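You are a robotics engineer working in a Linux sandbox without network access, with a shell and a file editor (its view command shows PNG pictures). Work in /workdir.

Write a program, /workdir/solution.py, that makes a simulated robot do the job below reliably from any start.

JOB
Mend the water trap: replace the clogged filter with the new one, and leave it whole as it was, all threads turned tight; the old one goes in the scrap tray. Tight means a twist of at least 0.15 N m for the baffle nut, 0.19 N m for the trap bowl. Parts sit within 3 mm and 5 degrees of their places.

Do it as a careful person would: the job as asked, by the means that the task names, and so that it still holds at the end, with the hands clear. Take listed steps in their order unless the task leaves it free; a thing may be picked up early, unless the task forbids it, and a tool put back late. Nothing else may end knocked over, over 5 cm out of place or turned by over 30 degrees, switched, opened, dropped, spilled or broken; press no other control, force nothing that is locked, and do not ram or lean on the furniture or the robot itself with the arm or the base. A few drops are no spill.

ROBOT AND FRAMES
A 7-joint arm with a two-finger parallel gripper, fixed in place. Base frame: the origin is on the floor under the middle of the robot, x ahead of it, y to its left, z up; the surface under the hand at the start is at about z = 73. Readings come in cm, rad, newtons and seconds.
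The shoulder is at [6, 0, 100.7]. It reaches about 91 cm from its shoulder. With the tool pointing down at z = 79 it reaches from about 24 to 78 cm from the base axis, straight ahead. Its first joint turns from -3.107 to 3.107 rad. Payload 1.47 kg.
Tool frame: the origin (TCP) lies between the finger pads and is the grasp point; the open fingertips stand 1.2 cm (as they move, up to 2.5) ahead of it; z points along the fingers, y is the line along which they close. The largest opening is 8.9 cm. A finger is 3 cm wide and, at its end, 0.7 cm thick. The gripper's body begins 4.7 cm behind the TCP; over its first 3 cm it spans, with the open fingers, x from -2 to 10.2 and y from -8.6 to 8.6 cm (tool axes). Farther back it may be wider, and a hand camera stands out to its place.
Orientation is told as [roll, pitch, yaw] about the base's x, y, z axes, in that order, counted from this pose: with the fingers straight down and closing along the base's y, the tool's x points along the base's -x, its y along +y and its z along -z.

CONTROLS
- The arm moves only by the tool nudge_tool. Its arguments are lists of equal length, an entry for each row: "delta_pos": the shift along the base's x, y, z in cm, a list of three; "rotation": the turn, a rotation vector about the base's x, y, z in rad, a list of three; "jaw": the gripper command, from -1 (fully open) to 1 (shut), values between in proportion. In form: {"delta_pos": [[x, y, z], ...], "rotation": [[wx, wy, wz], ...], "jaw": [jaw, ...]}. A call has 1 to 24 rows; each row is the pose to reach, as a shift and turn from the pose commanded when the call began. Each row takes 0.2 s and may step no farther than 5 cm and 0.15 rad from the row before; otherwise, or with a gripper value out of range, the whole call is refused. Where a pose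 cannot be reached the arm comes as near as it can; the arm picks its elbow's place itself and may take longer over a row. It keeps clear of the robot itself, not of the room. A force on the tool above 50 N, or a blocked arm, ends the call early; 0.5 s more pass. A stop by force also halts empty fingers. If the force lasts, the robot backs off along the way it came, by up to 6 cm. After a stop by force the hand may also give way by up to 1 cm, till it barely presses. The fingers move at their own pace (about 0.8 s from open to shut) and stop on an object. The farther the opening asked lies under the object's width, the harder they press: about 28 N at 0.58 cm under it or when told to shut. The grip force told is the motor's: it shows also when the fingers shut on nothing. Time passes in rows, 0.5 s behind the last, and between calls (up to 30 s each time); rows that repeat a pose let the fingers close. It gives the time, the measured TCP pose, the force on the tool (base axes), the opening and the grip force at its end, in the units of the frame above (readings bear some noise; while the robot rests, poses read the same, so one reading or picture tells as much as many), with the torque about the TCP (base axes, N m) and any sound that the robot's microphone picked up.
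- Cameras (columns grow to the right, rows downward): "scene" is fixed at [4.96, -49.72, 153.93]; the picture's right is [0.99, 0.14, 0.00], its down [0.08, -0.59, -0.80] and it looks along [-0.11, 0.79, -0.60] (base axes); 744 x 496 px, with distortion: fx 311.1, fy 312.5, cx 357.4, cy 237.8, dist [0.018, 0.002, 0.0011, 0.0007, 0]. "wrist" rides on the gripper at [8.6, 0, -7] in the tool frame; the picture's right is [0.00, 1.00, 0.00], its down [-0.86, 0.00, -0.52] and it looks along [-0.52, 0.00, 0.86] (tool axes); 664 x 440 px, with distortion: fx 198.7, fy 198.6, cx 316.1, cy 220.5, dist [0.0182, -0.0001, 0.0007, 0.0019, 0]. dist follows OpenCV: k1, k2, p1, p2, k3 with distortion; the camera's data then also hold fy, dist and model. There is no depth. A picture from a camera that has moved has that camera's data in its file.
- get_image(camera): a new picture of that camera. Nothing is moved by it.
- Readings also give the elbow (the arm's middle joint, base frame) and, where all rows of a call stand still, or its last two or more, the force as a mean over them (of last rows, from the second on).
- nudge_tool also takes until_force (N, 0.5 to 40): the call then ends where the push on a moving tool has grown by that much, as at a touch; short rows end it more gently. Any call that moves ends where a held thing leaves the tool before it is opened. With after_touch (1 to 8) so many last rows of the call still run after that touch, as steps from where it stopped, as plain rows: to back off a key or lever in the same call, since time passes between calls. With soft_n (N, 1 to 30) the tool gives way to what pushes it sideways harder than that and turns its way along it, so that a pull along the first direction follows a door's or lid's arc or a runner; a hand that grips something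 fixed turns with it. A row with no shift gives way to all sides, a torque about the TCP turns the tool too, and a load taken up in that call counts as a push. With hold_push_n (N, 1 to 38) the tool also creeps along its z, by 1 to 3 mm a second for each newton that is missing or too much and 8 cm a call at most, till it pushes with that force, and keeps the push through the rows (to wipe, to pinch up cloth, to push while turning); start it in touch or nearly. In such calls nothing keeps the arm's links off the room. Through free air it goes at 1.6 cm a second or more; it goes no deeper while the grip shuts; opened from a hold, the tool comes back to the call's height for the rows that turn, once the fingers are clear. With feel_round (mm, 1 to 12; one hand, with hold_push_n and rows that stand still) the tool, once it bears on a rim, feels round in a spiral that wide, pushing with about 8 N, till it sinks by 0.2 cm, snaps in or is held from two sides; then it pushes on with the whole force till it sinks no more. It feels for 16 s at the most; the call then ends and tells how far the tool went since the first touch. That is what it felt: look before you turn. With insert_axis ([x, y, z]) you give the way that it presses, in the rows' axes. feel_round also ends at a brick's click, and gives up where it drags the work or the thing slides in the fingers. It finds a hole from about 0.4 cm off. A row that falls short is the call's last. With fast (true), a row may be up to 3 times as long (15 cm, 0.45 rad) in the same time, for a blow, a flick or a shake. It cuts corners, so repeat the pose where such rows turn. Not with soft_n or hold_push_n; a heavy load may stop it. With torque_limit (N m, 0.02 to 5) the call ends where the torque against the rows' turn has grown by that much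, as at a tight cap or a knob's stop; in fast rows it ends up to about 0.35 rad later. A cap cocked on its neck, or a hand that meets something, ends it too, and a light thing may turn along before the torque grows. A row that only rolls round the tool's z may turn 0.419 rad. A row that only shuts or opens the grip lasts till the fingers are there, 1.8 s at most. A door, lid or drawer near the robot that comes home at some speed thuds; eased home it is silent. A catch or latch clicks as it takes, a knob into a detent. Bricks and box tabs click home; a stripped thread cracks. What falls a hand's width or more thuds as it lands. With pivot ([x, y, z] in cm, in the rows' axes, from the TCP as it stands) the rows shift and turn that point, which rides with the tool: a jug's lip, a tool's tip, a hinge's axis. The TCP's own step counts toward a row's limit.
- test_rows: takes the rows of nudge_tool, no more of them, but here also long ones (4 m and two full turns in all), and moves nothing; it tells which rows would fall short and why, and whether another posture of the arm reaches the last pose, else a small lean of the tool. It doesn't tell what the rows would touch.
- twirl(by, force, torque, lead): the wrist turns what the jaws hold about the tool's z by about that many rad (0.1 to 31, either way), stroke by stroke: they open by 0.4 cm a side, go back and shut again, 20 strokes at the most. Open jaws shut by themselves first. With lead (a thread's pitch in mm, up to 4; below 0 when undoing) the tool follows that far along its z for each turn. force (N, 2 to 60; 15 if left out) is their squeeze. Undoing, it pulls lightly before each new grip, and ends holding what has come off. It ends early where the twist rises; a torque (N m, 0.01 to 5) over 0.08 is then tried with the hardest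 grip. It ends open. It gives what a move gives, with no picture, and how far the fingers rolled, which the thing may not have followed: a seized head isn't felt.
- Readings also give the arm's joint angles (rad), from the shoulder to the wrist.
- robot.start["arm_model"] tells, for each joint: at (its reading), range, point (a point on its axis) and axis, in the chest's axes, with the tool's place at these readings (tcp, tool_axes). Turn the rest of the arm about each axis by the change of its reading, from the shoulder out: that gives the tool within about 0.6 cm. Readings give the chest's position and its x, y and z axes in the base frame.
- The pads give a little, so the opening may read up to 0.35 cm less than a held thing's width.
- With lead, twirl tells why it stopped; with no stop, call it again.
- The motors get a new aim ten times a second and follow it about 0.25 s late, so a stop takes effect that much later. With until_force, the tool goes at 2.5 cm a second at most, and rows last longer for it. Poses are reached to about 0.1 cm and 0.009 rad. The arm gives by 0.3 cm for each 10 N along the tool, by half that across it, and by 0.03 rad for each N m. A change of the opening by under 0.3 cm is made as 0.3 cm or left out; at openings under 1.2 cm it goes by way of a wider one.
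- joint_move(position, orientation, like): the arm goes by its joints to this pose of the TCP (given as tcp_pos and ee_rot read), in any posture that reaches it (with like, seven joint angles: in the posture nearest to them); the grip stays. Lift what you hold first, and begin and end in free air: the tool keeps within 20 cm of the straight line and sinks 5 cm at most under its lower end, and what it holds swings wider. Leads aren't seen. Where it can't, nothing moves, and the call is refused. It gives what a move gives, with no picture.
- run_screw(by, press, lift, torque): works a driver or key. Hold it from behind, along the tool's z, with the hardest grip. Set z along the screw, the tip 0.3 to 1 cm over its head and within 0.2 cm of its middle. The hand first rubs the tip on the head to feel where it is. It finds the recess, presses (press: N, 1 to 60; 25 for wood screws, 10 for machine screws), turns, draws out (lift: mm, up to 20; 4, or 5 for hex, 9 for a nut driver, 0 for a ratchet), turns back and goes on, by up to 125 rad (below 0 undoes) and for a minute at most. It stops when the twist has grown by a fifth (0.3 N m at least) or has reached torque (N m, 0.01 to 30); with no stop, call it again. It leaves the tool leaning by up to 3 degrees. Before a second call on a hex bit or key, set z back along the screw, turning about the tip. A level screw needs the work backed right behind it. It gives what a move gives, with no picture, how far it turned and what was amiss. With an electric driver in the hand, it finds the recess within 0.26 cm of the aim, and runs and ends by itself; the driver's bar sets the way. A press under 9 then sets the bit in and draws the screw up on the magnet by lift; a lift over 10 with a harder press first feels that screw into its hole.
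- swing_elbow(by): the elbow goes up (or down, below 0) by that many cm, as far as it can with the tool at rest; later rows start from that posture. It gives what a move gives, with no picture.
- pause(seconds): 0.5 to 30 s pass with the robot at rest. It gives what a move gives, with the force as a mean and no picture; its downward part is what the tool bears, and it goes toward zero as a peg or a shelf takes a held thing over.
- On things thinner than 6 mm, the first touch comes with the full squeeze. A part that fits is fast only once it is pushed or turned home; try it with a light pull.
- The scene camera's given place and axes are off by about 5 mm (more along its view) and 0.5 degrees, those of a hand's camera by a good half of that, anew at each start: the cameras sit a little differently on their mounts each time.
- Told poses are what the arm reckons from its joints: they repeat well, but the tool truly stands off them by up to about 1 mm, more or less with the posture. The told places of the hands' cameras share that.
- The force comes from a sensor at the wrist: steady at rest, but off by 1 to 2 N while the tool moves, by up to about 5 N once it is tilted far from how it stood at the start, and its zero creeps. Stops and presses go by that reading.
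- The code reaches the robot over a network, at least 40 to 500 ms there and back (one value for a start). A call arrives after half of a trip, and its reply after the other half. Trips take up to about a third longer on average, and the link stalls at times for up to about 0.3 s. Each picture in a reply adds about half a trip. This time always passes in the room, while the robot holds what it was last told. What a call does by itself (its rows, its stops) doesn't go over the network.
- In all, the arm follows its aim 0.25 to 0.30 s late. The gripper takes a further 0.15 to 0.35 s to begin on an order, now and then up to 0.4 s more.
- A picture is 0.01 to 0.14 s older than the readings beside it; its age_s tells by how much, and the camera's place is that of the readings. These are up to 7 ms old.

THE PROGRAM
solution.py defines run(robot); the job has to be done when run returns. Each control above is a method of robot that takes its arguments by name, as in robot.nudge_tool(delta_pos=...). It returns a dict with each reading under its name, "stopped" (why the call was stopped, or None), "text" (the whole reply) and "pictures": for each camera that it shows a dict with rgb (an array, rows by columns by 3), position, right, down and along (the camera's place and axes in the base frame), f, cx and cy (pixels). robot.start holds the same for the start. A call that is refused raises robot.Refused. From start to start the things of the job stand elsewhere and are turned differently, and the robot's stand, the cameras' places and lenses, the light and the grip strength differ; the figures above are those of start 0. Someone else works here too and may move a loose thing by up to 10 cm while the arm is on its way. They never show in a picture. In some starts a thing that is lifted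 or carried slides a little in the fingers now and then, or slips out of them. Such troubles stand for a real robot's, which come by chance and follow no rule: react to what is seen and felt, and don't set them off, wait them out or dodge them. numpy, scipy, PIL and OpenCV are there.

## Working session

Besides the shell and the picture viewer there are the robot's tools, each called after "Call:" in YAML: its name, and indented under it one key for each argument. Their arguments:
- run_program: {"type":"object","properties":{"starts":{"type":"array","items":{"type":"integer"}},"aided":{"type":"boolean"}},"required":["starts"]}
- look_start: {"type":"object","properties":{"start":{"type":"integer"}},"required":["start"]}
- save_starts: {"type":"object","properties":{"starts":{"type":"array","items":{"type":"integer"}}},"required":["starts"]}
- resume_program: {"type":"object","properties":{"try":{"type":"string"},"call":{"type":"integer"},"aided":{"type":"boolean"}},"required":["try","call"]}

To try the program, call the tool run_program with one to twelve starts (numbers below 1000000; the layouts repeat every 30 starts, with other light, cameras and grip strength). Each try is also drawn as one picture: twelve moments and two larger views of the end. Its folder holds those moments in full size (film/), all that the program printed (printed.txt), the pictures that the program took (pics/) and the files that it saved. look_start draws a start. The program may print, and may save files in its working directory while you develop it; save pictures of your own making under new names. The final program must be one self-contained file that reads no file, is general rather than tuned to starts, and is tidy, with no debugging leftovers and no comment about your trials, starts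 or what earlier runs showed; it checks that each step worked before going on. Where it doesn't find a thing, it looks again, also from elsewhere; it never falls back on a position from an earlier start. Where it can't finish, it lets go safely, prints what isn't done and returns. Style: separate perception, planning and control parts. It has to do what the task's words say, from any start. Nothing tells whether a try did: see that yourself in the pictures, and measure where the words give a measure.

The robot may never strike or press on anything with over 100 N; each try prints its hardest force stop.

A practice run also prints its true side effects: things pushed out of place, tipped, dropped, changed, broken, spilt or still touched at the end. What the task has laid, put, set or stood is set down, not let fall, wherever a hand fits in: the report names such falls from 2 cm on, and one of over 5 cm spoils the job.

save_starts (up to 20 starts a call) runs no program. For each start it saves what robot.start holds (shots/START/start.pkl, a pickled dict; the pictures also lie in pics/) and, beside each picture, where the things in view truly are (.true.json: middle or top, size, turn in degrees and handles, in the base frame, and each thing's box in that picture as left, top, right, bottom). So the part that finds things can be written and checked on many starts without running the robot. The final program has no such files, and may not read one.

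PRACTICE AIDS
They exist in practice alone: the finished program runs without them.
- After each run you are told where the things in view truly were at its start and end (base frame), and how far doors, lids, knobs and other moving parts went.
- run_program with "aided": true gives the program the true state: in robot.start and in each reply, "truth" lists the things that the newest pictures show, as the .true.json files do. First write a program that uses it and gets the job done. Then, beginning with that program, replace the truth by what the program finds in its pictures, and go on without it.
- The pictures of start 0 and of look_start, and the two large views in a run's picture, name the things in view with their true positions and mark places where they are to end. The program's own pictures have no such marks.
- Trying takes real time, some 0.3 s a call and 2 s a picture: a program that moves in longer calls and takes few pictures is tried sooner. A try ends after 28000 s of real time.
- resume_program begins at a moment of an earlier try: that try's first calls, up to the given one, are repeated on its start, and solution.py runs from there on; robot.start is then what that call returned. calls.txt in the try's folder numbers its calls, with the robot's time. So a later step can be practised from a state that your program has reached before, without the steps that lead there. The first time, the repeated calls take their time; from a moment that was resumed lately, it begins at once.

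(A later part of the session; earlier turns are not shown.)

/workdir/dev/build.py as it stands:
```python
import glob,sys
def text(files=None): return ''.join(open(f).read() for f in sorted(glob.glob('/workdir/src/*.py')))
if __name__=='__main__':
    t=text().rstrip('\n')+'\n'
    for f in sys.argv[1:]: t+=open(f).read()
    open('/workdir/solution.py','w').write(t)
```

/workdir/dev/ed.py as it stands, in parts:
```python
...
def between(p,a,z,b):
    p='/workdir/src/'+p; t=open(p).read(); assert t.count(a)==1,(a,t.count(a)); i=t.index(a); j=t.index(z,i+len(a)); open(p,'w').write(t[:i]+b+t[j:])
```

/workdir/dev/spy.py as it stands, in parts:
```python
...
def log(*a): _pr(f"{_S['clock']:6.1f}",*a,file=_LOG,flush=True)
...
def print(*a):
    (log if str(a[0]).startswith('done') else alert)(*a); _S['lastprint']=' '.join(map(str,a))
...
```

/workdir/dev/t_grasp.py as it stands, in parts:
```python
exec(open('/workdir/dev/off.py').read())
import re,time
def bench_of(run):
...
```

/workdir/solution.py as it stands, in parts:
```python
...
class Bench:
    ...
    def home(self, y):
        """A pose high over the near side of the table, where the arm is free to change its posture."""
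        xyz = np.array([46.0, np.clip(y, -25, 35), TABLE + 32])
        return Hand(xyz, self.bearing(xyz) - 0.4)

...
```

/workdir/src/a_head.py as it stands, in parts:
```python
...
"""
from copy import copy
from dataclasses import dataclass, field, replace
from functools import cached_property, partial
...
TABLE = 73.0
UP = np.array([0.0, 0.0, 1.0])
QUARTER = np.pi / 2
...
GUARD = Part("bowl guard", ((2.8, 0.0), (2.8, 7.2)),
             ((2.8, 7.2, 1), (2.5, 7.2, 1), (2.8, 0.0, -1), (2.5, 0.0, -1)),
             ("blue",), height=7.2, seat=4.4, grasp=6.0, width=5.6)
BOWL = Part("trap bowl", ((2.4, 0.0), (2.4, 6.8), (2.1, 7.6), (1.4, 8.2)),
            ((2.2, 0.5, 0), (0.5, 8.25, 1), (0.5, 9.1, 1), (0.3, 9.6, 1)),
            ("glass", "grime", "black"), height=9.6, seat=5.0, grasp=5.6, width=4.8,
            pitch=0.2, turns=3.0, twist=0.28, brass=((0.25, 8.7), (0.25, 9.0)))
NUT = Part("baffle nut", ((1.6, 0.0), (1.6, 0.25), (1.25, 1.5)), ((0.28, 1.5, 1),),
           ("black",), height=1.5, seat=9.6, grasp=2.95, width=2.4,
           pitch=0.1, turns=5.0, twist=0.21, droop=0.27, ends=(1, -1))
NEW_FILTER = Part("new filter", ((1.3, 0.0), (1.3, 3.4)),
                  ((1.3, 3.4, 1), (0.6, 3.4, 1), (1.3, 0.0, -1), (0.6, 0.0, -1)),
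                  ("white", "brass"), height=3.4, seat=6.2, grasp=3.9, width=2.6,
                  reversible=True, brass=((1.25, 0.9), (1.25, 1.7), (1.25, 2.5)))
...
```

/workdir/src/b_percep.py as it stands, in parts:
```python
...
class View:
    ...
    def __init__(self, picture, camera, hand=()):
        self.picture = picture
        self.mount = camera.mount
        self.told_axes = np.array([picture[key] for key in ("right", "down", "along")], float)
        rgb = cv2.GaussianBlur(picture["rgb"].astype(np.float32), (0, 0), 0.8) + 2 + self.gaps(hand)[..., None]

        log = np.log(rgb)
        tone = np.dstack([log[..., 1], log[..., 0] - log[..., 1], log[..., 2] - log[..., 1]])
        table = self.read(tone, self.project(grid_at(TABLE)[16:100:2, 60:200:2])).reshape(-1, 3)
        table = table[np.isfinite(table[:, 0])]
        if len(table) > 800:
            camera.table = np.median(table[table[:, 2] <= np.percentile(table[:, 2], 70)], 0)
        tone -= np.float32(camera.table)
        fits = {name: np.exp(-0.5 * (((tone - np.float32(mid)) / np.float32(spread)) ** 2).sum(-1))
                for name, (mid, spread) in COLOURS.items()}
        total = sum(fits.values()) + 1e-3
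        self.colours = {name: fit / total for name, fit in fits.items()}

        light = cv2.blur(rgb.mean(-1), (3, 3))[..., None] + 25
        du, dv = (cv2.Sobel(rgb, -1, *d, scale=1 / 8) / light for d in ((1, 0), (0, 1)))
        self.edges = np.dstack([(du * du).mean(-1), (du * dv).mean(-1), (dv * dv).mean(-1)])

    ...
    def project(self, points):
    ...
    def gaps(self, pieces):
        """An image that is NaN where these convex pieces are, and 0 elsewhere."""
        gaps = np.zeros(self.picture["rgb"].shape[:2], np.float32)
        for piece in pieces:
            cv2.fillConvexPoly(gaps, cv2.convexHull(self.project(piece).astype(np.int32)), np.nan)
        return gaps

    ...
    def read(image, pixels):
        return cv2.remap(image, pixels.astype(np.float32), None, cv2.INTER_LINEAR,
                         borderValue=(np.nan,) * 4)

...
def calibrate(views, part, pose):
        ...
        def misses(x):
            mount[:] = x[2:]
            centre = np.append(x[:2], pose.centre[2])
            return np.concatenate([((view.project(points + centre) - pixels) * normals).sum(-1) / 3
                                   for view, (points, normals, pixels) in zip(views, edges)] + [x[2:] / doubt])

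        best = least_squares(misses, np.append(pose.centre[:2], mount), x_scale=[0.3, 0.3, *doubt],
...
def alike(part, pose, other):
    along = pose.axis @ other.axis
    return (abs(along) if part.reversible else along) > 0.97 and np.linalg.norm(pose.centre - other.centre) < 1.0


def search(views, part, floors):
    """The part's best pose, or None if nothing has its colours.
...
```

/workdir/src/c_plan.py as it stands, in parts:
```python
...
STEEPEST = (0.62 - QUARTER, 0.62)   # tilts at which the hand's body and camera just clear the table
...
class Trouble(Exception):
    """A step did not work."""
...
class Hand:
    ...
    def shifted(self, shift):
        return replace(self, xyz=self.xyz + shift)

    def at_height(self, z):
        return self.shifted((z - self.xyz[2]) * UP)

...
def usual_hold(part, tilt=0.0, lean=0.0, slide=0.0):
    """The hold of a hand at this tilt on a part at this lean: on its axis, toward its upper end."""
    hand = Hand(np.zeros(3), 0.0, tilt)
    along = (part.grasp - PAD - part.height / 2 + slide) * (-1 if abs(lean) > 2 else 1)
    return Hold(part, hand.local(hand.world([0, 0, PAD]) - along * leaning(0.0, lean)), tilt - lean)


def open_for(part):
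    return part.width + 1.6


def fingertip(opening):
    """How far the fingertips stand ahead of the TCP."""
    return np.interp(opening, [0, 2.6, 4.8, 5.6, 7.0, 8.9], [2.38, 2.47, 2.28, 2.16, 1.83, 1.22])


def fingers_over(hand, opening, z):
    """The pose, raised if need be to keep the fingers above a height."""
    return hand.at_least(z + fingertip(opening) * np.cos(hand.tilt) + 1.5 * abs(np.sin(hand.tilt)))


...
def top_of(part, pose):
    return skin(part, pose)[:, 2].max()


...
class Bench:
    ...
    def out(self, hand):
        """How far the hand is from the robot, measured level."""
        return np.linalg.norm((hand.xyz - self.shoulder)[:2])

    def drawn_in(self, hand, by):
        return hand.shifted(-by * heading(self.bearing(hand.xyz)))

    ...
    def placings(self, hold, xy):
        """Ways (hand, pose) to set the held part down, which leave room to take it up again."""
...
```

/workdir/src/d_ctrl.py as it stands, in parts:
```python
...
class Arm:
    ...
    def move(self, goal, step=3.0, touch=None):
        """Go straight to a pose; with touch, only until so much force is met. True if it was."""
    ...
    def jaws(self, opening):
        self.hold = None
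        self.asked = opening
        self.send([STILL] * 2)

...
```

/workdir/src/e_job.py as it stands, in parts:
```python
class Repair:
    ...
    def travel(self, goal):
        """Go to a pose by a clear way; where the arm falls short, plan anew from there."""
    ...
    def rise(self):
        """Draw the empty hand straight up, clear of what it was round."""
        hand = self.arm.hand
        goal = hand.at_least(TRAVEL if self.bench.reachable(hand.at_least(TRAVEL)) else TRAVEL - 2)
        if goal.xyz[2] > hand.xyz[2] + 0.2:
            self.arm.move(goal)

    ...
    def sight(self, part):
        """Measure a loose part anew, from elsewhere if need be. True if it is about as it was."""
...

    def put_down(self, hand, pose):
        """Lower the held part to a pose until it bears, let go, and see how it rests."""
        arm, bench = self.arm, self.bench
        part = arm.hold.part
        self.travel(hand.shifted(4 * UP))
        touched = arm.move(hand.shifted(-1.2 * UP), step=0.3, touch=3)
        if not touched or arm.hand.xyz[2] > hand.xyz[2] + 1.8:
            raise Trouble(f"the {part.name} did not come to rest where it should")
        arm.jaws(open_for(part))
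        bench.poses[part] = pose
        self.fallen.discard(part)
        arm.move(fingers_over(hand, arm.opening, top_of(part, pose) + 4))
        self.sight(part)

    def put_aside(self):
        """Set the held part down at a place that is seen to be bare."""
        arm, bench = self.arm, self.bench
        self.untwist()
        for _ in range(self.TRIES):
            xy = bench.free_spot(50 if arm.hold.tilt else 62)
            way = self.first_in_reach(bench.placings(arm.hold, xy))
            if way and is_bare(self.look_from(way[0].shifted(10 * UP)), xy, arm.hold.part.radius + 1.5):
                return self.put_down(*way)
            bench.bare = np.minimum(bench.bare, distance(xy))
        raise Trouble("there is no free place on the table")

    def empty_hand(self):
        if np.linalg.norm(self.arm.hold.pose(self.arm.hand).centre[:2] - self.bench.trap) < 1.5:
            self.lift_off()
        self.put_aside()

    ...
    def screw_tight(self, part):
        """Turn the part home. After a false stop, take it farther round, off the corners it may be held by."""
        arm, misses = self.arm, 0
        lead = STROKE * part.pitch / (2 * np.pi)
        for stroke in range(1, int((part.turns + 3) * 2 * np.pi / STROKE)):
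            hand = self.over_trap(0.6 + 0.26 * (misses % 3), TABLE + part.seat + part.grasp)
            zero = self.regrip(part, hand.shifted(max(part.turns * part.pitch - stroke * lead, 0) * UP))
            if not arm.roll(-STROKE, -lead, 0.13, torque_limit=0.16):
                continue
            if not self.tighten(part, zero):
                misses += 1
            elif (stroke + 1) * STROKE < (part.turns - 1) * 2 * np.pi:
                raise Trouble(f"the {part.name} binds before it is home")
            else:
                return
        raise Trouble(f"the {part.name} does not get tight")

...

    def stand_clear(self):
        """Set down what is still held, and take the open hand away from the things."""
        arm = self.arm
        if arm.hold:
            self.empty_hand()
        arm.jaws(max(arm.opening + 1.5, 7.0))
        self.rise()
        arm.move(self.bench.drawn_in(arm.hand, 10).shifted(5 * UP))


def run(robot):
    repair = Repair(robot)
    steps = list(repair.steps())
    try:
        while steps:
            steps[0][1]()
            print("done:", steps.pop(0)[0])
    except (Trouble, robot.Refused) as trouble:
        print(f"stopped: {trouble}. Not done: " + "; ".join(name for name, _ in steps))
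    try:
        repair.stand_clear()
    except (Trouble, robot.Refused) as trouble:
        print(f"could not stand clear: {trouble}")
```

```bash
cd /workdir && python3 - <<'EOF'
import sys; sys.path.insert(0,'/workdir/dev'); from ed import *
between('e_job.py','    def put_down(self','    def put_aside(self','''    def put_down(self, hand, pose):
        """Lower the held part to a pose until it bears, let go, and see how it rests."""
        arm, bench = self.arm, self.bench
        part = arm.hold.part
        slack = top_of(part, pose) - hand.xyz[2] + fingertip(arm.opening) + 0.8   # how far it may have slid
        self.travel(hand.shifted((slack + 1.5) * UP))
        touched = arm.move(hand.shifted(-1.2 * UP), step=0.3, touch=3)
        if not touched or arm.hand.xyz[2] > hand.xyz[2] + slack:
            raise Trouble(f"the {part.name} did not come to rest where it should")
        arm.jaws(open_for(part))
        bench.poses[part] = pose
        self.fallen.discard(part)
        arm.move(fingers_over(hand, arm.opening, top_of(part, pose) + 4))
        self.sight(part)

''')
between('e_job.py','    def stand_clear(self):','def run(robot):','''    def stand_clear(self):
        """Set down what is still held, if need be just where it is, and take the open hand away."""
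        arm = self.arm
        if arm.hold:
            with suppress(Trouble, arm.robot.Refused):
                self.empty_hand()
        if arm.hold:
            arm.move(arm.hand.at_height(TABLE), step=0.3, touch=3)
        arm.jaws(max(arm.opening + 1.5, 7.0))
        self.rise()
        arm.move(self.bench.drawn_in(arm.hand, 10).shifted(5 * UP))


''')
sub('a_head.py','from copy import copy\n','from contextlib import suppress\nfrom copy import copy\n')
EOF
python3 dev/build.py dev/spy.py && cat > dev/t3.py <<'EOF'
__name__='x'; exec(open('/workdir/dev/t_grasp.py').read())
b,nf=bench_of('033_start97')
for part in (GUARD,BOWL,NUT,NEW_FILTER):
    for tilt,lean in ((0,0),(0.3,0),(STEEPEST[0],-QUARTER),(STEEPEST[1],QUARTER),(STEEPEST[0],-np.pi),(STEEPEST[1],np.pi)):
        hold=usual_hold(part,tilt,lean); w=b.placings(hold,np.array([48.,-3.]))
        if w:
            hand,pose=w[0]; print(part.name,round(tilt,2),round(lean,2),'least',round(hold.least_lean,2),'slack',round(top_of(part,pose)-hand.xyz[2]+fingertip(part.width)+0.8,2))
EOF
python3 dev/t3.py; grep -n "tighten\|##" runs/034_start89/log.txt | cut -c1-120
```

```text
bowl guard 0 0 least 0.0 slack 4.16
bowl guard 0.3 0 least 0.0 slack 4.22
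bowl guard -0.95 -1.57 least 0.0 slack 4.4
bowl guard 0.62 1.57 least 0.0 slack 4.7
bowl guard -0.95 -3.14 least -1.57 slack 4.7
bowl guard 0.62 3.14 least 1.57 slack 5.0
trap bowl 0 0 least 0.0 slack 7.08
trap bowl 0.3 0 least 0.0 slack 7.14
trap bowl -0.95 -1.57 least 0.0 slack 7.32
trap bowl 0.62 1.57 least 0.0 slack 7.62
trap bowl -0.95 -3.14 least -1.57 slack 4.42
trap bowl 0.62 3.14 least 1.57 slack 4.72
baffle nut 0 0 least 0.0 slack 1.81
baffle nut 0.3 0 least 0.0 slack 1.72
baffle nut -0.95 -1.57 least 0.0 slack 1.64
baffle nut 0.62 1.57 least 0.0 slack 1.86
baffle nut -0.95 -3.14 least -1.57 slack 3.34
baffle nut 0.62 3.14 least 1.57 slack 3.56
new filter 0 0 least 0.0 slack 2.77
new filter 0.3 0 least 0.0 slack 2.83
new filter -0.95 -1.57 least 0.0 slack 3.01
new filter 0.62 1.57 least 0.0 slack 3.31
new filter -0.95 -3.14 least -1.57 slack 2.74
new filter 0.62 3.14 least 1.57 slack 2.96
423: 676.6 >>> tighten.bafflenut call 354
448: 705.7    = tighten False
454: 711.9 >>> tighten.bafflenut call 383
467: 726.3    = tighten True
539: 853.9 >>> tighten.trapbowl call 455
556: 873.2    = tighten True
```

```bash
cd /workdir && python3 dev/build.py && awk 'length>110 {print FILENAME": "FNR": "length}' src/*.py; python3 - <<'EOF'
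import ast,collections,re
src=open('/workdir/solution.py').read(); t=ast.parse(src)
names=collections.Counter(re.findall(r'[A-Za-z_]\w*',src))
for n in ast.walk(t):
    if isinstance(n,(ast.FunctionDef,ast.ClassDef)) and names[n.name]<2: print('unused def',n.name)
    if isinstance(n,(ast.Import,ast.ImportFrom)):
        for a in n.names:
            if names[a.asname or a.name]<2: print('unused import',a.name)
    if isinstance(n,ast.Assign):
        for x in n.targets:
            if isinstance(x,ast.Name) and x.id.isupper() and names[x.id]<2: print('unused const',x.id)
for f in ast.walk(t):
    if isinstance(f,ast.FunctionDef):
        st={x.id for x in ast.walk(f) if isinstance(x,ast.Name) and isinstance(x.ctx,ast.Store)}|{a.arg for a in f.args.args}
        ld={x.id for x in ast.walk(f) if isinstance(x,ast.Name) and isinstance(x.ctx,ast.Load)}
        u=st-ld-{'_','self'}
        if u: print(f.name,'unused',u)
EOF
grep -n "#" solution.py | grep -v "# ===\|# ----" | cut -c1-150; cat dev/drop.py
```

```text
src/b_percep.py: 58: 111
src/b_percep.py: 211: 111
src/b_percep.py: 290: 113
src/e_job.py: 506: 111
20:# The things of the job
32:    profile: tuple   # (radius, height) of the circles that span its body
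33:    rings: tuple     # (radius, height, side) of further edges; side 0 shows from both ends
36:    seat: float      # height of its foot over the table when it is fitted
37:    grasp: float     # height of the TCP over its foot when it is held
38:    width: float     # what the jaws close on
41:    twist: float = 0.0   # the twist to turn it to, with a margin over what counts as tight
42:    droop: float = 0.0   # how far its top points down when it lies on its side
43:    ends: tuple = (1,)   # (1, -1) if it can stand on its top and looks different then
45:    brass: tuple = ()    # (radius, height) of circles on which it is brass-coloured
68:SLOTS = 6   # in the guard's wall
69:# The bare trap as blocks (depth, width, height): cradle, rails, ports, body, collar and stem.
74:LEAFLET_SIZE = (42.0, 13.5, 26.5)   # width, how far its top leans back, height
83:    spin: float = 0.0   # of the guard: the way that one of its slots faces
145:# Perception
148:# Middle and spread of each colour, as log(green), log(red/green) and log(blue/green), all
149:# less the table's own values, which takes out the light and the camera's colour cast.
161:SURE = 0.45   # the least score at which a part counts as seen
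373:    peak = -(xx + yy) / 2 - np.hypot((xx - yy) / 2, xy)   # the lesser curvature, which edges lack
502:# Planning
506:TRAVEL = TABLE + 18.4    # at this height of the TCP the fingers pass over the whole trap
507:STROKE = 0.75 * np.pi    # a multiple of the nut's eighth, so that the jaws meet its flats again
508:REACH = 64.3             # from the shoulder to the wrist, with the elbow still a little bent
509:PAD = 1.3                # how far ahead of the TCP the fingers take a part
510:STEEPEST = (0.62 - QUARTER, 0.62)   # tilts at which the hand's body and camera just clear the table
668:        self.poses = {}      # the parts whose place is known and that are not in the hand
669:        self.fitted = set()  # those of them that sit on the trap
879:            lead = -1.0 if pose.quarters == 1 else 0.3   # a part that rolls falls behind the fingers
909:# Control
912:STILL = (np.zeros(3), np.zeros(3))   # a row that neither shifts nor turns
948:        if turn[2] * (hand.yaw - self.hand.yaw) < -1:   # more than half a turn
1060:        self.as_found = {}    # how each part was seen to sit before it was taken off
1061:        self.fallen = set()   # the parts that came to rest without being set down
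1062:        self.bumps = []       # the poses that the hand could not get down to
1340:        slack = top_of(part, pose) - hand.xyz[2] + fingertip(arm.opening) + 0.8   # how far it may have slid

# ---- dev: let go of carried parts on purpose, to exercise the recovery ----
_send=Arm.send
def _dsend(self,rows,**limits):
    if 'rng' not in _S:
        _S['rng']=rng=np.random.default_rng(int(self.robot.start['pictures']['scene']['rgb'].sum()))
        names=[p.name for p in DROPPED]
        _S['drops']={n:(1 if 'filter' in n else rng.integers(1,3)) for n in rng.choice(names,NDROP,replace=False)}
    rng=_S['rng']
    if self.hold and not limits and len(rows)>=4 and np.linalg.norm(np.asarray(rows[-1][0])[:2])>6:
        n=self.hold.part.name
        if n in _S['drops']:
            _S['drops'][n]-=1
            if _S['drops'][n]==0:
                k=int(rng.integers(1,len(rows)-1)); o=self.order(rows)
                o['jaw']=[1.0]*max(k-2,0)+[float(1-2*(self.hold.part.width+1.2)/FULL_OPENING)]*(len(rows)-max(k-2,0))
                r=self.robot.nudge_tool(**o); self.note(r); alert('DROP',n,'at',r['tcp_pos'],r['stopped'] and r['stopped'][8:50])
                self.note(self.robot.nudge_tool(**self.order([STILL]*2)))
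                return _send(self,[STILL],**limits)
    return _send(self,rows,**limits)
Arm.send=_dsend
NDROP=2; DROPPED=(BOWL,NUT,OLD_FILTER)
```

```bash
cd /workdir && python3 - <<'EOF'
import sys; sys.path.insert(0,'/workdir/dev'); from ed import *
sub('b_percep.py','''        rgb = cv2.GaussianBlur(picture["rgb"].astype(np.float32), (0, 0), 0.8) + 2 + self.gaps(hand)[..., None]
''','''        rgb = cv2.GaussianBlur(picture["rgb"].astype(np.float32), (0, 0), 0.8) + 2
        rgb += self.gaps(hand)[..., None]
''')
sub('b_percep.py','''            return np.concatenate([((view.project(points + centre) - pixels) * normals).sum(-1) / 3
                                   for view, (points, normals, pixels) in zip(views, edges)] + [x[2:] / doubt])
''','''            gaps = [((view.project(points + centre) - pixels) * normals).sum(-1) / 3
                    for view, (points, normals, pixels) in zip(views, edges)]
            return np.concatenate(gaps + [x[2:] / doubt])
''')
sub('b_percep.py','''    along = pose.axis @ other.axis
    return (abs(along) if part.reversible else along) > 0.97 and np.linalg.norm(pose.centre - other.centre) < 1.0
''','''    along = abs(pose.axis @ other.axis) if part.reversible else pose.axis @ other.axis
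    return along > 0.97 and np.linalg.norm(pose.centre - other.centre) < 1.0
''')
sub('e_job.py','''        """Turn the part home. After a false stop, take it farther round, off the corners it may be held by."""
''','''        """Turn the part home. After a false stop, take it farther round, as it may be held by corners."""
''')
sub('e_job.py','''        slack = top_of(part, pose) - hand.xyz[2] + fingertip(arm.opening) + 0.8   # how far it may have slid
''','''        slack = top_of(part, pose) - hand.xyz[2] + fingertip(arm.opening) + 0.8   # the most it can slide
''')
EOF
awk 'length>110 {print FILENAME": "FNR": "length}' src/*.py; python3 dev/build.py dev/spy.py && python3 -c "import ast;ast.parse(open('solution.py').read())" && echo ok
```

```text
ok
```

Call:
run_program:
  starts: [72,150,153,155,159,160,162,164,166,171,173,174]
  aided: true

```text
start 72: the program ran to its end; ended at 988 s after 514 calls; force stops 0; side effects: none; picture: runs/035_start72/film.png
truly, at the start (base frame, cm): new filter middle [76.5, 23.5, 74.7], turned 177.0 degrees; baffle nut middle [69.0, 20.0, 83.3], turned -90.0 degrees; trap bowl middle [69.0, 20.0, 82.8], turned -90.0 degrees; bowl guard middle [69.0, 20.0, 81.0], turned -90.0 degrees; scrap tray top [51.2, 20.0, 73.4], turned -90.0 degrees
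truly, at the end (base frame, cm): new filter middle [69.0, 20.1, 80.9], turned 96.0 degrees; baffle nut middle [69.0, 20.0, 83.3], turned -3.0 degrees; trap bowl middle [69.0, 20.0, 82.8], turned -81.0 degrees; bowl guard middle [69.0, 20.0, 81.0], turned -89.0 degrees; clogged filter middle [51.1, 20.0, 75.1], turned -42.0 degrees; scrap tray top [51.2, 20.0, 73.4], turned -90.0 degrees; scrap tray middle [51.2, 20.0, 74.1], turned -90.0 degrees
540 MOVED baffle nut [46.5, 5.5, 73.7] -> [41.1, 13.2, 73.7] tilt 0 tcp [46.65, 5.47, 78.28] ['approach']
END done: check the scrap tray 988.2 calls 514 cpu 29

start 150: the program ran to its end; ended at 938 s after 468 calls; force stops 0; side effects: none; picture: runs/035_start150/film.png
truly, at the start (base frame, cm): new filter middle [59.4, 29.6, 74.7], turned 138.0 degrees; baffle nut middle [69.0, 25.0, 83.3], turned -90.0 degrees; trap bowl middle [69.0, 25.0, 82.8], turned -90.0 degrees; bowl guard middle [69.0, 25.0, 81.0], turned -90.0 degrees; scrap tray top [55.9, 20.7, 73.4], turned 99.0 degrees
truly, at the end (base frame, cm): new filter middle [68.9, 24.9, 80.9], turned 135.0 degrees; baffle nut middle [69.0, 25.0, 83.3], turned 6.0 degrees; trap bowl middle [69.0, 25.0, 82.8], turned -83.0 degrees; bowl guard middle [69.0, 25.0, 81.0], turned -87.0 degrees; clogged filter middle [56.0, 20.5, 75.1], turned -36.0 degrees; scrap tray top [55.9, 20.7, 73.4], turned 99.0 degrees; scrap tray middle [55.9, 20.7, 74.1], turned 99.0 degrees
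396 MOVED baffle nut [69.0, 25.0, 83.9] -> [69.4, 25.0, 84.6] tilt 0 tcp [69.22, 25.0, 86.85] ['unscrew.bafflenut']
500 ['lower_onto_trap.newfilter'] None ['the tool went since the first touch: [-0.12, -0.15, -0.06]']
END done: check the scrap tray 938.2 calls 468 cpu 28

start 153: the program ran to its end; ended at 907 s after 495 calls; force stops 0; side effects: none; picture: runs/035_start153/film.png
truly, at the start (base frame, cm): new filter middle [72.6, 23.8, 74.7], turned -87.0 degrees; baffle nut middle [64.0, 20.0, 83.3], turned -90.0 degrees; trap bowl middle [64.0, 20.0, 82.8], turned -90.0 degrees; bowl guard middle [64.0, 20.0, 81.0], turned -90.0 degrees; clogged filter middle [64.0, 20.0, 80.9], turned -90.0 degrees; scrap tray top [45.6, 22.5, 73.4], turned -95.0 degrees; scrap tray middle [45.6, 22.5, 74.1], turned -95.0 degrees
truly, at the end (base frame, cm): new filter middle [64.0, 20.1, 80.9], turned -139.0 degrees; baffle nut middle [64.0, 20.0, 83.3], turned 5.0 degrees; trap bowl middle [64.0, 20.0, 82.8], turned -83.0 degrees; bowl guard middle [64.0, 20.0, 81.0], turned -89.0 degrees; clogged filter middle [45.7, 22.5, 75.1], turned -46.0 degrees; scrap tray top [45.6, 22.5, 73.4], turned -95.0 degrees; scrap tray middle [45.6, 22.5, 74.1], turned -95.0 degrees
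END done: check the scrap tray 907.1 calls 495 cpu 28

start 155: the program ran to its end; ended at 983 s after 472 calls; force stops 0; side effects: none; picture: runs/035_start155/film.png
truly, at the start (base frame, cm): new filter middle [59.7, 24.2, 74.7], turned -56.0 degrees; baffle nut middle [69.0, 25.0, 83.3], turned -90.0 degrees; trap bowl middle [69.0, 25.0, 82.8], turned -90.0 degrees; bowl guard middle [69.0, 25.0, 81.0], turned -90.0 degrees; clogged filter middle [69.0, 25.0, 80.9], turned -90.0 degrees; scrap tray top [51.2, 25.0, 73.4], turned -90.0 degrees; scrap tray middle [51.2, 25.0, 74.1], turned -90.0 degrees
truly, at the end (base frame, cm): new filter middle [69.1, 25.0, 80.9], turned -91.0 degrees; baffle nut middle [69.0, 25.0, 83.3], turned 8.0 degrees; trap bowl middle [69.0, 25.0, 82.8], turned -81.0 degrees; bowl guard middle [69.0, 25.0, 81.0], turned -86.0 degrees; clogged filter middle [51.1, 25.1, 75.1], turned -48.0 degrees; scrap tray top [51.2, 25.0, 73.4], turned -90.0 degrees; scrap tray middle [51.2, 25.0, 74.1], turned -90.0 degrees
END done: check the scrap tray 982.4 calls 472 cpu 29

start 159: the program ran to its end; ended at 911 s after 479 calls; force stops 0; side effects: none; picture: runs/035_start159/film.png
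truly, at the start (base frame, cm): new filter middle [54.6, 33.4, 74.7], turned -152.0 degrees; baffle nut middle [64.0, 30.0, 83.3], turned -90.0 degrees; trap bowl middle [64.0, 30.0, 82.8], turned -90.0 degrees; bowl guard middle [64.0, 30.0, 81.0], turned -90.0 degrees; clogged filter middle [64.0, 30.0, 80.9], turned -90.0 degrees; scrap tray top [46.2, 30.0, 73.4], turned -90.0 degrees; scrap tray middle [46.2, 30.0, 74.1], turned -90.0 degrees
truly, at the end (base frame, cm): new filter middle [64.0, 30.1, 80.9], turned -177.0 degrees; baffle nut middle [64.0, 30.0, 83.3], turned 3.0 degrees; trap bowl middle [64.0, 30.0, 82.8], turned -84.0 degrees; bowl guard middle [64.0, 30.0, 81.0], turned -90.0 degrees; clogged filter middle [46.5, 30.0, 75.1], turned -40.0 degrees; scrap tray top [46.2, 30.0, 73.4], turned -90.0 degrees; scrap tray middle [46.2, 30.0, 74.1], turned -90.0 degrees
END done: check the scrap tray 910.8 calls 479 cpu 29

start 160: the program ran to its end; ended at 999 s after 492 calls; force stops 0; side effects: none; picture: runs/035_start160/film.png
truly, at the start (base frame, cm): new filter middle [54.3, 29.2, 74.7], turned 18.0 degrees; baffle nut middle [64.0, 30.0, 83.3], turned -90.0 degrees; trap bowl middle [64.0, 30.0, 82.8], turned -90.0 degrees; bowl guard middle [64.0, 30.0, 81.0], turned -90.0 degrees; clogged filter middle [64.0, 30.0, 80.9], turned -90.0 degrees; scrap tray top [44.8, 28.4, 73.4], turned -51.0 degrees
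truly, at the end (base frame, cm): new filter middle [64.0, 30.1, 80.9], turned -40.0 degrees; baffle nut middle [64.0, 30.0, 83.3], turned 8.0 degrees; trap bowl middle [64.0, 30.0, 82.8], turned -78.0 degrees; bowl guard middle [64.0, 30.0, 81.0], turned -88.0 degrees; clogged filter middle [45.1, 28.6, 75.1], turned -139.0 degrees; scrap tray top [44.8, 28.4, 73.4], turned -51.0 degrees; scrap tray middle [44.8, 28.4, 74.1], turned -51.0 degrees
515 ['lower_onto_trap.newfilter'] stopped in row 4: it sank and bears again, or is held from two sides; the commanded pose is now the measured one ['the tool went since the first touch: [-0.08, 0.0, -2.93]']
798 slide trap bowl [ 0.13  0.02 -0.19] tilt 0 tcp [63.87, 30.0, 84.45]
END done: check the scrap tray 999.2 calls 492 cpu 29

start 162: the program ran to its end; ended at 1105 s after 503 calls; force stops 0; side effects: none; picture: runs/035_start162/film.png
truly, at the start (base frame, cm): new filter middle [76.5, 23.5, 74.7], turned 177.0 degrees; baffle nut middle [69.0, 20.0, 83.3], turned -90.0 degrees; trap bowl middle [69.0, 20.0, 82.8], turned -90.0 degrees; bowl guard middle [69.0, 20.0, 81.0], turned -90.0 degrees; clogged filter middle [69.0, 20.0, 80.9], turned -90.0 degrees; scrap tray top [51.2, 20.0, 73.4], turned -90.0 degrees
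truly, at the end (base frame, cm): new filter middle [69.1, 20.0, 80.9], turned -111.0 degrees; baffle nut middle [69.0, 20.0, 83.3], turned 3.0 degrees; trap bowl middle [69.0, 20.0, 82.8], turned -86.0 degrees; bowl guard middle [69.0, 20.0, 81.0], turned -89.0 degrees; clogged filter middle [51.6, 20.0, 75.1], turned -42.0 degrees; scrap tray top [51.2, 20.0, 73.4], turned -90.0 degrees; scrap tray middle [51.2, 20.0, 74.1], turned -90.0 degrees
532 MOVED new filter [76.5, 23.5, 74.7] -> [78.5, 18.6, 74.7] tilt 0 tcp [76.38, 23.6, 80.3] ['approach']
END done: check the scrap tray 1104.6 calls 503 cpu 31

start 164: the program ran to its end; ended at 1126 s after 533 calls; force stops 0; side effects: none; picture: runs/035_start164/film.png
truly, at the start (base frame, cm): new filter middle [80.9, 4.3, 74.7], turned 69.0 degrees; baffle nut middle [69.0, 5.0, 83.3], turned -90.0 degrees; trap bowl middle [69.0, 5.0, 82.8], turned -90.0 degrees; bowl guard middle [69.0, 5.0, 81.0], turned -90.0 degrees; clogged filter middle [69.0, 5.0, 80.9], turned -90.0 degrees; scrap tray top [53.7, 4.9, 73.4], turned -132.0 degrees; scrap tray middle [53.7, 4.9, 74.1], turned -132.0 degrees
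truly, at the end (base frame, cm): new filter middle [68.9, 5.0, 80.9], turned 27.0 degrees; baffle nut middle [69.0, 5.0, 83.3], turned -14.0 degrees; trap bowl middle [69.0, 5.0, 82.8], turned -99.0 degrees; bowl guard middle [69.0, 5.0, 81.0], turned -90.0 degrees; clogged filter middle [54.0, 4.9, 75.1], turned -71.0 degrees; scrap tray top [53.7, 4.9, 73.4], turned -131.0 degrees; scrap tray middle [53.7, 4.9, 74.1], turned -131.0 degrees
568 ['lower_onto_trap.newfilter'] stopped in row 4: it sank and bears again, or is held from two sides; the commanded pose is now the measured one ['the tool went since the first touch: [-0.19, -0.03, 0.0]']
1030 trouble: the guard does not snap in
END done: check the scrap tray 1125.8 calls 533 cpu 28

start 166: the program ran to its end; ended at 909 s after 478 calls; force stops 0; side effects: none; picture: runs/035_start166/film.png
truly, at the start (base frame, cm): new filter middle [58.2, 23.9, 74.7], turned -86.0 degrees; baffle nut middle [69.0, 20.0, 83.3], turned -90.0 degrees; trap bowl middle [69.0, 20.0, 82.8], turned -90.0 degrees; bowl guard middle [69.0, 20.0, 81.0], turned -90.0 degrees; clogged filter middle [69.0, 20.0, 80.9], turned -90.0 degrees; scrap tray top [51.2, 20.0, 73.4], turned -90.0 degrees
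truly, at the end (base frame, cm): new filter middle [69.0, 20.0, 80.9], turned -156.0 degrees; baffle nut middle [69.0, 20.0, 83.3], turned 1.0 degrees; trap bowl middle [69.0, 20.0, 82.8], turned -84.0 degrees; bowl guard middle [69.0, 20.0, 81.0], turned -90.0 degrees; clogged filter middle [51.2, 20.0, 75.1], turned -43.0 degrees; scrap tray top [51.2, 20.0, 73.4], turned -90.0 degrees; scrap tray middle [51.2, 20.0, 74.1], turned -90.0 degrees
END done: check the scrap tray 909.3 calls 478 cpu 29

start 171: the program ran to its end; ended at 923 s after 497 calls; force stops 0; side effects: none; picture: runs/035_start171/film.png
truly, at the start (base frame, cm): new filter middle [54.2, 21.5, 74.7], turned 107.0 degrees; baffle nut middle [64.0, 25.0, 83.3], turned -90.0 degrees; trap bowl middle [64.0, 25.0, 82.8], turned -90.0 degrees; bowl guard middle [64.0, 25.0, 81.0], turned -90.0 degrees; clogged filter middle [64.0, 25.0, 80.9], turned -90.0 degrees; scrap tray top [46.2, 25.0, 73.4], turned -90.0 degrees
truly, at the end (base frame, cm): new filter middle [64.1, 25.0, 80.9], turned 51.0 degrees; baffle nut middle [64.0, 25.0, 83.3], turned 5.0 degrees; trap bowl middle [64.0, 25.0, 82.8], turned 49.0 degrees; bowl guard middle [64.0, 25.0, 81.0], turned -88.0 degrees; clogged filter middle [46.5, 25.0, 75.1], turned -45.0 degrees; scrap tray top [46.2, 25.0, 73.4], turned -90.0 degrees; scrap tray middle [46.2, 25.0, 74.1], turned -90.0 degrees
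886 ['lower_onto_trap.bowlguard'] None ['the tool went since the first touch: [-0.26, 0.17, -7.88]']
END done: check the scrap tray 922.8 calls 497 cpu 31

start 173: the program ran to its end; ended at 968 s after 506 calls; force stops 0; side effects: none; picture: runs/035_start173/film.png
truly, at the start (base frame, cm): new filter middle [59.9, 17.1, 74.7], turned -175.0 degrees; baffle nut middle [69.0, 20.0, 83.3], turned -90.0 degrees; trap bowl middle [69.0, 20.0, 82.8], turned -90.0 degrees; bowl guard middle [69.0, 20.0, 81.0], turned -90.0 degrees; scrap tray top [51.2, 20.0, 73.4], turned -90.0 degrees
truly, at the end (base frame, cm): new filter middle [69.0, 20.0, 80.9], turned 139.0 degrees; baffle nut middle [69.0, 20.0, 83.3], turned 21.0 degrees; trap bowl middle [69.0, 20.0, 82.8], turned -83.0 degrees; bowl guard middle [69.0, 20.0, 81.0], turned -88.0 degrees; clogged filter middle [50.8, 20.0, 75.1], turned -43.0 degrees; scrap tray top [51.2, 20.0, 73.4], turned -90.0 degrees; scrap tray middle [51.2, 20.0, 74.1], turned -90.0 degrees
394 slide baffle nut [  1.17  -0.03 -10.67] tilt 0 tcp [61.48, 29.14, 86.57]
394 trouble: the baffle nut slipped out of the fingers
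END done: check the scrap tray 967.5 calls 506 cpu 34

start 174: the program ran to its end; ended at 996 s after 476 calls; force stops 0; side effects: none; picture: runs/035_start174/film.png
truly, at the start (base frame, cm): new filter middle [58.6, 25.4, 74.7], turned -84.0 degrees; baffle nut middle [69.0, 30.0, 83.3], turned -90.0 degrees; trap bowl middle [69.0, 30.0, 82.8], turned -90.0 degrees; bowl guard middle [69.0, 30.0, 81.0], turned -90.0 degrees; scrap tray top [49.6, 28.5, 73.4], turned -161.0 degrees; scrap tray middle [49.6, 28.5, 74.1], turned -161.0 degrees
truly, at the end (base frame, cm): new filter middle [69.0, 30.1, 80.9], turned -102.0 degrees; baffle nut middle [69.0, 30.0, 83.3], turned -31.0 degrees; trap bowl middle [69.0, 30.0, 82.8], turned -81.0 degrees; bowl guard middle [69.0, 30.0, 81.0], turned -89.0 degrees; clogged filter middle [49.5, 28.6, 75.1], turned -80.0 degrees; scrap tray top [49.6, 28.5, 73.4], turned -161.0 degrees; scrap tray middle [49.6, 28.5, 74.1], turned -161.0 degrees
END done: check the scrap tray 995.5 calls 476 cpu 28
```

```bash
cd /workdir && awk '$1>=968' runs/035_start164/log.txt | grep -v "find_tray\|Board" | cut -c1-200 | head -80
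```

```text
 969.2      462 nudge 2  [69.09, 4.9, 83.62] [0.004, -0.977] F [0.09, 0.45, -0.66] M 0.01 o 6.36 q7 -1.923  
 970.9      463 nudge 4  [69.13, 4.98, 91.42] [0.004, -0.977] F [0.2, 0.2, -0.8] M 0.0 o 6.36 q7 -1.948  
 970.9 >> sight_on_trap.trapbowl call 463
 972.9      464 nudge 6  [69.12, 5.04, 91.39] [-0.005, -1.492] F [0.3, 0.2, -0.7] M 0.01 o 6.36 q7 -1.457  
 972.9    = sight_on_trap Pose(centre=array([69.14,  5.06, 82.83]), axis=array([0., 0., 1.]), score=0.7404388253199756, spin=0.0)
 972.9 done: fit the trap bowl
 972.9 > refit.bowlguard call 465
 972.9 >> get.bowlguard call 465
 972.9 >>> make_room.bowlguard call 465
 972.9 >>> pick_up.bowlguard call 466
 976.8      467 nudge 2  [69.11, 5.03, 91.38] [-0.005, -1.492] F [0.3, 0.11, -0.59] M 0.0 o 7.18 q7 -1.459  
 976.8 >>>> approach call 468
 985.7      469 nudge 6 {'until_force': 12} [61.62, -7.5, 86.37] [0.002, -1.709] F [0.4, 0.4, -0.6] M 0.01 o 7.18 q7 -1.485  
 985.7 >>>>> sight.bowlguard call 469
 985.7    = sight True [61.68 -7.45 76.6 ] [0. 0. 1.] 1.17 err [0.18 0.05 0.  ]
 988.5      471 nudge 1 {'until_force': 12} [61.73, -7.49, 83.37] [0.002, -1.7] F [0.5, 0.4, -0.4] M 0.0 o 7.18 q7 -1.484  
 988.5 >>>>> sight.bowlguard call 471
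 988.5    = sight True [61.7  -7.46 76.6 ] [0. 0. 1.] 1.24 err [0.2  0.04 0.  ]
 991.8      473 nudge 9 {'until_force': 6} [61.7, -7.42, 79.01] [0.002, -1.709] F [0.3, 0.6, -0.4] M 0.01 o 7.18 q7 -1.459  
 991.8    = approach True
 994.2      474 nudge 2  [61.71, -7.4, 79.01] [0.002, -1.709] F [0.3, 0.36, -0.24] M 0.02 o 5.55 q7 -1.459  
 994.2 >> lower_onto_trap.bowlguard call 474
 996.8      475 nudge 7  [61.71, -7.42, 94.22] [0.0, -1.709] F [0.6, 0.3, -1.1] M 0.01 o 5.55 q7 -1.504  
 996.8   in hand bowl guard [ 0.18  0.01 -2.42] 0
 998.9      476 nudge 6  [69.13, 5.18, 95.38] [-0.002, -1.45] F [0.2, 0.4, -1.2] M 0.0 o 5.55 q7 -1.506  
1000.2      477 nudge 2  [69.11, 5.14, 95.39] [-0.002, -1.452] F [0.7, 0.3, -1.5] M 0.0 o 5.55 q7 -1.506  
1006.3      479 nudge 24 {'until_force': 4} [69.09, 5.08, 88.24] [-0.002, -1.459] F [0.8, -0.4, -1.3] M 0.02 o 5.55 q7 -1.482  
1010.8      480 nudge 19 {'until_force': 4} [69.08, 5.09, 83.59] [0.0, -1.452] F [-0.2, 0.8, 0.1] M 0.01 o 5.55 q7 -1.48 in row 18: the force on the tool changed by as much  
1012.4      481 nudge 2  [69.19, 5.08, 83.6] [0.0, -1.452] F [0.28, 0.53, -0.33] M 0.01 o 7.22 q7 -1.48  
1014.0      482 nudge 4  [69.19, 5.13, 91.44] [0.0, -1.452] F [0.5, 0.6, -0.4] M 0.0 o 7.22 q7 -1.499  
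1014.0 >> snap_home call 482
1015.6      483 nudge 2  [69.2, 5.11, 91.41] [0.009, -1.452] F [0.06, 0.32, -0.4] M 0.0 o 5.22 q7 -1.504  
1017.0      484 nudge 3  [69.09, 5.03, 88.26] [-0.003, -1.492] F [0.3, 0.3, -0.5] M 0.0 o 5.22 q7 -1.452  
1018.3      485 nudge 2  [69.19, 5.06, 88.37] [-0.003, -1.492] F [0.2, 0.1, -0.7] M 0.0 o 5.22 q7 -1.454  
1019.5      486 nudge 2  [69.1, 5.15, 88.3] [0.004, -1.49] F [0.1, 0.4, -0.4] M 0.0 o 5.22 q7 -1.456  
1022.6      487 nudge 14 {'until_force': 2} [69.14, 5.05, 87.0] [-0.003, -1.492] F [0.4, 0.6, -0.1] M 0.0 o 5.22 q7 -1.45 in row 12: the force on the tool changed by as much  
1027.3      488 nudge 14 {'until_force': 40, 'after_touch': 2} [69.1, 5.06, 87.28] [-0.005, -1.492] F [0.5, 0.1, -0.8] M 0.0 o 5.62 q7 -1.449  
1029.0      489 nudge 2  [69.1, 5.05, 87.28] [-0.005, -1.492] F [0.57, 0.2, -0.83] M 0.0 o 7.18 q7 -1.449  
1030.4      490 nudge 3  [69.13, 5.04, 91.39] [-0.005, -1.492] F [0.7, 0.5, -0.4] M 0.01 o 7.18 q7 -1.459  
1030.4 ## trouble: the guard does not snap in
1030.4 > recover.bowlguard call 490
1031.6      491 nudge 2  [69.14, 5.05, 91.38] [-0.005, -1.492] F [0.56, 0.4, -0.4] M 0.01 o 7.18 q7 -1.459  
1034.4      492 pause 0 {'seconds': 2.0} [69.14, 5.04, 91.38] [-0.005, -1.492] F [0.56, 0.36, -0.44] M 0.01 o 7.18 q7 -1.459  
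1034.4 >> sight_on_trap.bowlguard call 492
1034.4    = sight_on_trap Pose(centre=array([69.14,  5.06, 81.09]), axis=array([0., 0., 1.]), score=0.8608819483865227, spin=np.float64(0.5225227155097807))
1034.4 > refit.bowlguard call 493
1034.4 >> get.bowlguard call 493
1034.4 >>> take_off.bowlguard call 493
1034.4 >>>> sight_on_trap.bowlguard call 493
1034.4    = sight_on_trap Pose(centre=array([69.14,  5.06, 81.1 ]), axis=array([0., 0., 1.]), score=0.8599894214021836, spin=np.float64(-0.5200720369132573))
1034.4 >>>> unsnap call 494
1034.4 >>>>> grip_on_trap.bowlguard call 494
1036.8      495 nudge 2  [69.14, 5.05, 91.38] [-0.005, -1.492] F [0.58, 0.41, -0.4] M 0.01 o 7.18 q7 -1.459  
1040.6      496 nudge 15  [68.54, 5.01, 91.4] [0.504, -3.063] F [0.5, 0.6, -1.2] M -0.05 o 7.18 q7 0.005  
1041.9      497 nudge 2  [68.51, 5.0, 90.48] [0.504, -3.063] F [0.8, 0.1, -1.4] M -0.01 o 7.18 q7 0.003  
1043.2      498 nudge 2  [68.5, 5.02, 90.34] [0.494, -3.058] F [0.6, 0.4, -1.4] M -0.02 o 7.18 q7 0.016  
1044.5      499 nudge 2  [68.46, 5.0, 90.42] [0.504, -3.063] F [0.7, 0.5, -1.2] M -0.03 o 7.18 q7 0.003  
1048.3      500 nudge 15 {'until_force': 6} [68.61, 5.02, 83.2] [0.494, -3.063] F [1.0, 0.4, -1.3] M -0.01 o 7.18 q7 0.003  
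1049.5      501 nudge 2  [68.47, 5.0, 83.23] [0.503, -3.058] F [1.3, -0.1, -1.4] M 0.02 o 7.18 q7 0.016  
1051.9      502 nudge 2  [68.48, 4.99, 83.24] [0.503, -3.058] F [1.12, 0.16, -1.27] M -0.01 o 5.55 q7 0.016  
1055.9      503 nudge 16 {'until_force': 32} [68.5, 4.97, 83.8] [0.503, -3.058] F [0.7, 0.6, -1.4] M -0.04 o 5.55 q7 0.016  
1057.6      504 nudge 2  [68.49, 4.97, 83.75] [0.503, -3.058] F [0.72, 0.68, -1.21] M -0.04 o 7.22 q7 0.016  
1059.5      505 nudge 4  [68.53, 4.99, 91.44] [0.504, -3.063] F [0.5, 0.3, -1.5] M -0.02 o 7.22 q7 0.0  
1059.5 >>>> grip_on_trap.bowlguard call 505
1060.7      506 nudge 2  [68.52, 4.98, 91.39] [0.504, -3.063] F [0.49, 0.33, -1.23] M -0.02 o 7.22 q7 0.0  
1064.6      507 nudge 15  [69.11, 5.12, 91.45] [0.0, -1.489] F [0.5, 0.6, -0.3] M 0.02 o 7.22 q7 -1.464  
1065.8      508 nudge 2  [69.17, 4.99, 90.4] [0.0, -1.49] F [0.8, 0.2, -0.6] M 0.01 o 7.22 q7 -1.463  
1067.0      509 nudge 2  [69.15, 5.1, 90.37] [0.0, -1.49] F [0.6, 0.4, -0.5] M 0.01 o 7.22 q7 -1.461  
1070.6      510 nudge 14 {'until_force': 6} [69.14, 5.04, 83.56] [0.0, -1.49] F [0.5, 0.2, -0.7] M 0.01 o 7.22 q7 -1.447  
1073.0      511 nudge 2  [69.12, 5.02, 83.62] [0.0, -1.49] F [0.38, 0.38, -0.56] M 0.0 o 5.55 q7 -1.447  
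1073.0 >>>> lift_off call 511
1078.6      512 nudge 24 {'until_force': 4} [69.14, 5.05, 95.38] [-0.002, -1.49] F [0.3, 0.4, -1.3] M 0.01 o 5.55 q7 -1.471  
1078.6   in hand bowl guard [ 0.04 -0.05 -2.48] 0
1078.6 >> lower_onto_trap.bowlguard call 513
1085.4      515 nudge 24 {'until_force': 4} [69.09, 5.06, 88.28] [-0.002, -1.49] F [0.5, 0.3, -1.2] M 0.0 o 5.55 q7 -1.456  
1089.7      516 nudge 19 {'until_force': 4} [69.09, 5.03, 83.63] [0.0, -1.482] F [-0.3, 0.4, -0.3] M 0.0 o 5.55 q7 -1.454 in row 18: the force on the tool changed by as much  
1091.4      517 nudge 2  [69.1, 5.02, 83.63] [0.0, -1.482] F [0.38, 0.35, -0.35] M 0.0 o 7.22 q7 -1.454  
1093.1      518 nudge 4  [69.1, 5.12, 91.4] [0.0, -1.473] F [0.5, 0.2, -0.7] M 0.0 o 7.22 q7 -1.48  
1093.1 >> snap_home call 518
1094.7      519 nudge 2  [69.11, 5.1, 91.38] [0.0, -1.473] F [0.7, 0.13, -0.72] M -0.01 o 5.22 q7 -1.48  
```

```bash
cd /workdir && for d in runs/03[345]*; do python3 - $d <<'EOF'
import sys,re
L=open(sys.argv[1]+'/log.txt').read().split('\n'); n=0; out=[]
for l in L:
    if "'until_force': 40" in l:
        n+=1
        if 'snap' in l: out.append(n); n=0
tr=re.search(r'trap \[(.*?)\]',[l for l in L if '= trap' in l][0]).group(1)
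print(sys.argv[1][5:].replace('start',''),[round(float(x)) for x in tr.split()],out,end=' ; ')
EOF
done; ls dev/e1*.py; cat dev/e13.py
```

```text
033_108 [69, 30] [2] ; 033_120 [69, 25] [1] ; 033_61 [69, 25] [2] ; 033_62 [64, 25] [2] ; 033_64 [64, 25] [1] ; 033_66 [69, 5] [2] ; 033_73 [69, 5] [2] ; 033_75 [64, 20] [1] ; 033_78 [69, 30] [2] ; 033_85 [64, 20] [1] ; 033_89 [69, -5] [1] ; 033_97 [69, 20] [] ; 034_131 [64, 20] [1] ; 034_133 [69, 5] [1] ; 034_139 [69, 5] [1] ; 034_140 [69, 15] [1] ; 034_142 [64, 15] [1] ; 034_146 [64, 25] [2] ; 034_147 [64, 15] [1] ; 034_64 [64, 25] [1] ; 034_68 [64, 25] [1] ; 034_72 [69, 20] [] ; 034_89 [69, -5] [1] ; 034_97 [69, 20] [1] ; 035_150 [69, 25] [1] ; 035_153 [64, 20] [2] ; 035_155 [69, 25] [3] ; 035_159 [64, 30] [1] ; 035_160 [64, 30] [1] ; 035_162 [69, 20] [1] ; 035_164 [69, 5] [3] ; 035_166 [69, 20] [1] ; 035_171 [64, 25] [2] ; 035_173 [69, 20] [2] ; 035_174 [69, 30] [1] ; 035_72 [69, 20] [1] ; dev/e1.py
dev/e10.py
dev/e11.py
dev/e12.py
dev/e13.py
def _exp(robot):
    r=Repair(robot); r.find=lambda *a:None; r.survey(); arm=r.arm
    def pull(part,tilt,turn,n):
        arm.jaws(open_for(part))
        hand=usual_hold(part,tilt).hand_for(r.bench.seated(part).centre,r.over_trap(turn).yaw,tilt-usual_hold(part,tilt).tilt)
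        r.travel(hand.at_height(TRAVEL)); arm.settle(hand.at_height(TRAVEL-1)); r.descend(hand); r.close_on(part); z=arm.force; out=[]; arm.heard=''
        for k in range(n):
            arm.nudge(0.25*UP); f=arm.force-z; b=heading(r.bench.bearing(r.bench.trap)); out.append(f'{-f[2]:.0f}/{f@b:.0f}')
            if 'pop' in arm.heard: out.append('POP'); break
            if -f[2]>36: break
        _pr(part.name,tilt,turn,*out,'dz',round(arm.hand.xyz[2]-hand.xyz[2],2))
        if 'pop' in arm.heard: arm.move(hand.shifted(0.4*UP),step=0.3)
        else: arm.nudge(-0.25*(k+1)*UP)
        arm.jaws(open_for(part)); r.rise()
    pull(GUARD,-0.6,np.pi,9)
    r.park(GUARD)
    for tilt,turn in ((0,QUARTER),(-0.3,np.pi),(-0.6,np.pi),(-0.9,np.pi),(0.6,0.35)):
        try: pull(BOWL,tilt,turn,8)
        except Trouble as t: _pr(t); arm.jaws(7); r.rise()
_run=_exp
def alert(*a): log('##',*a)
```

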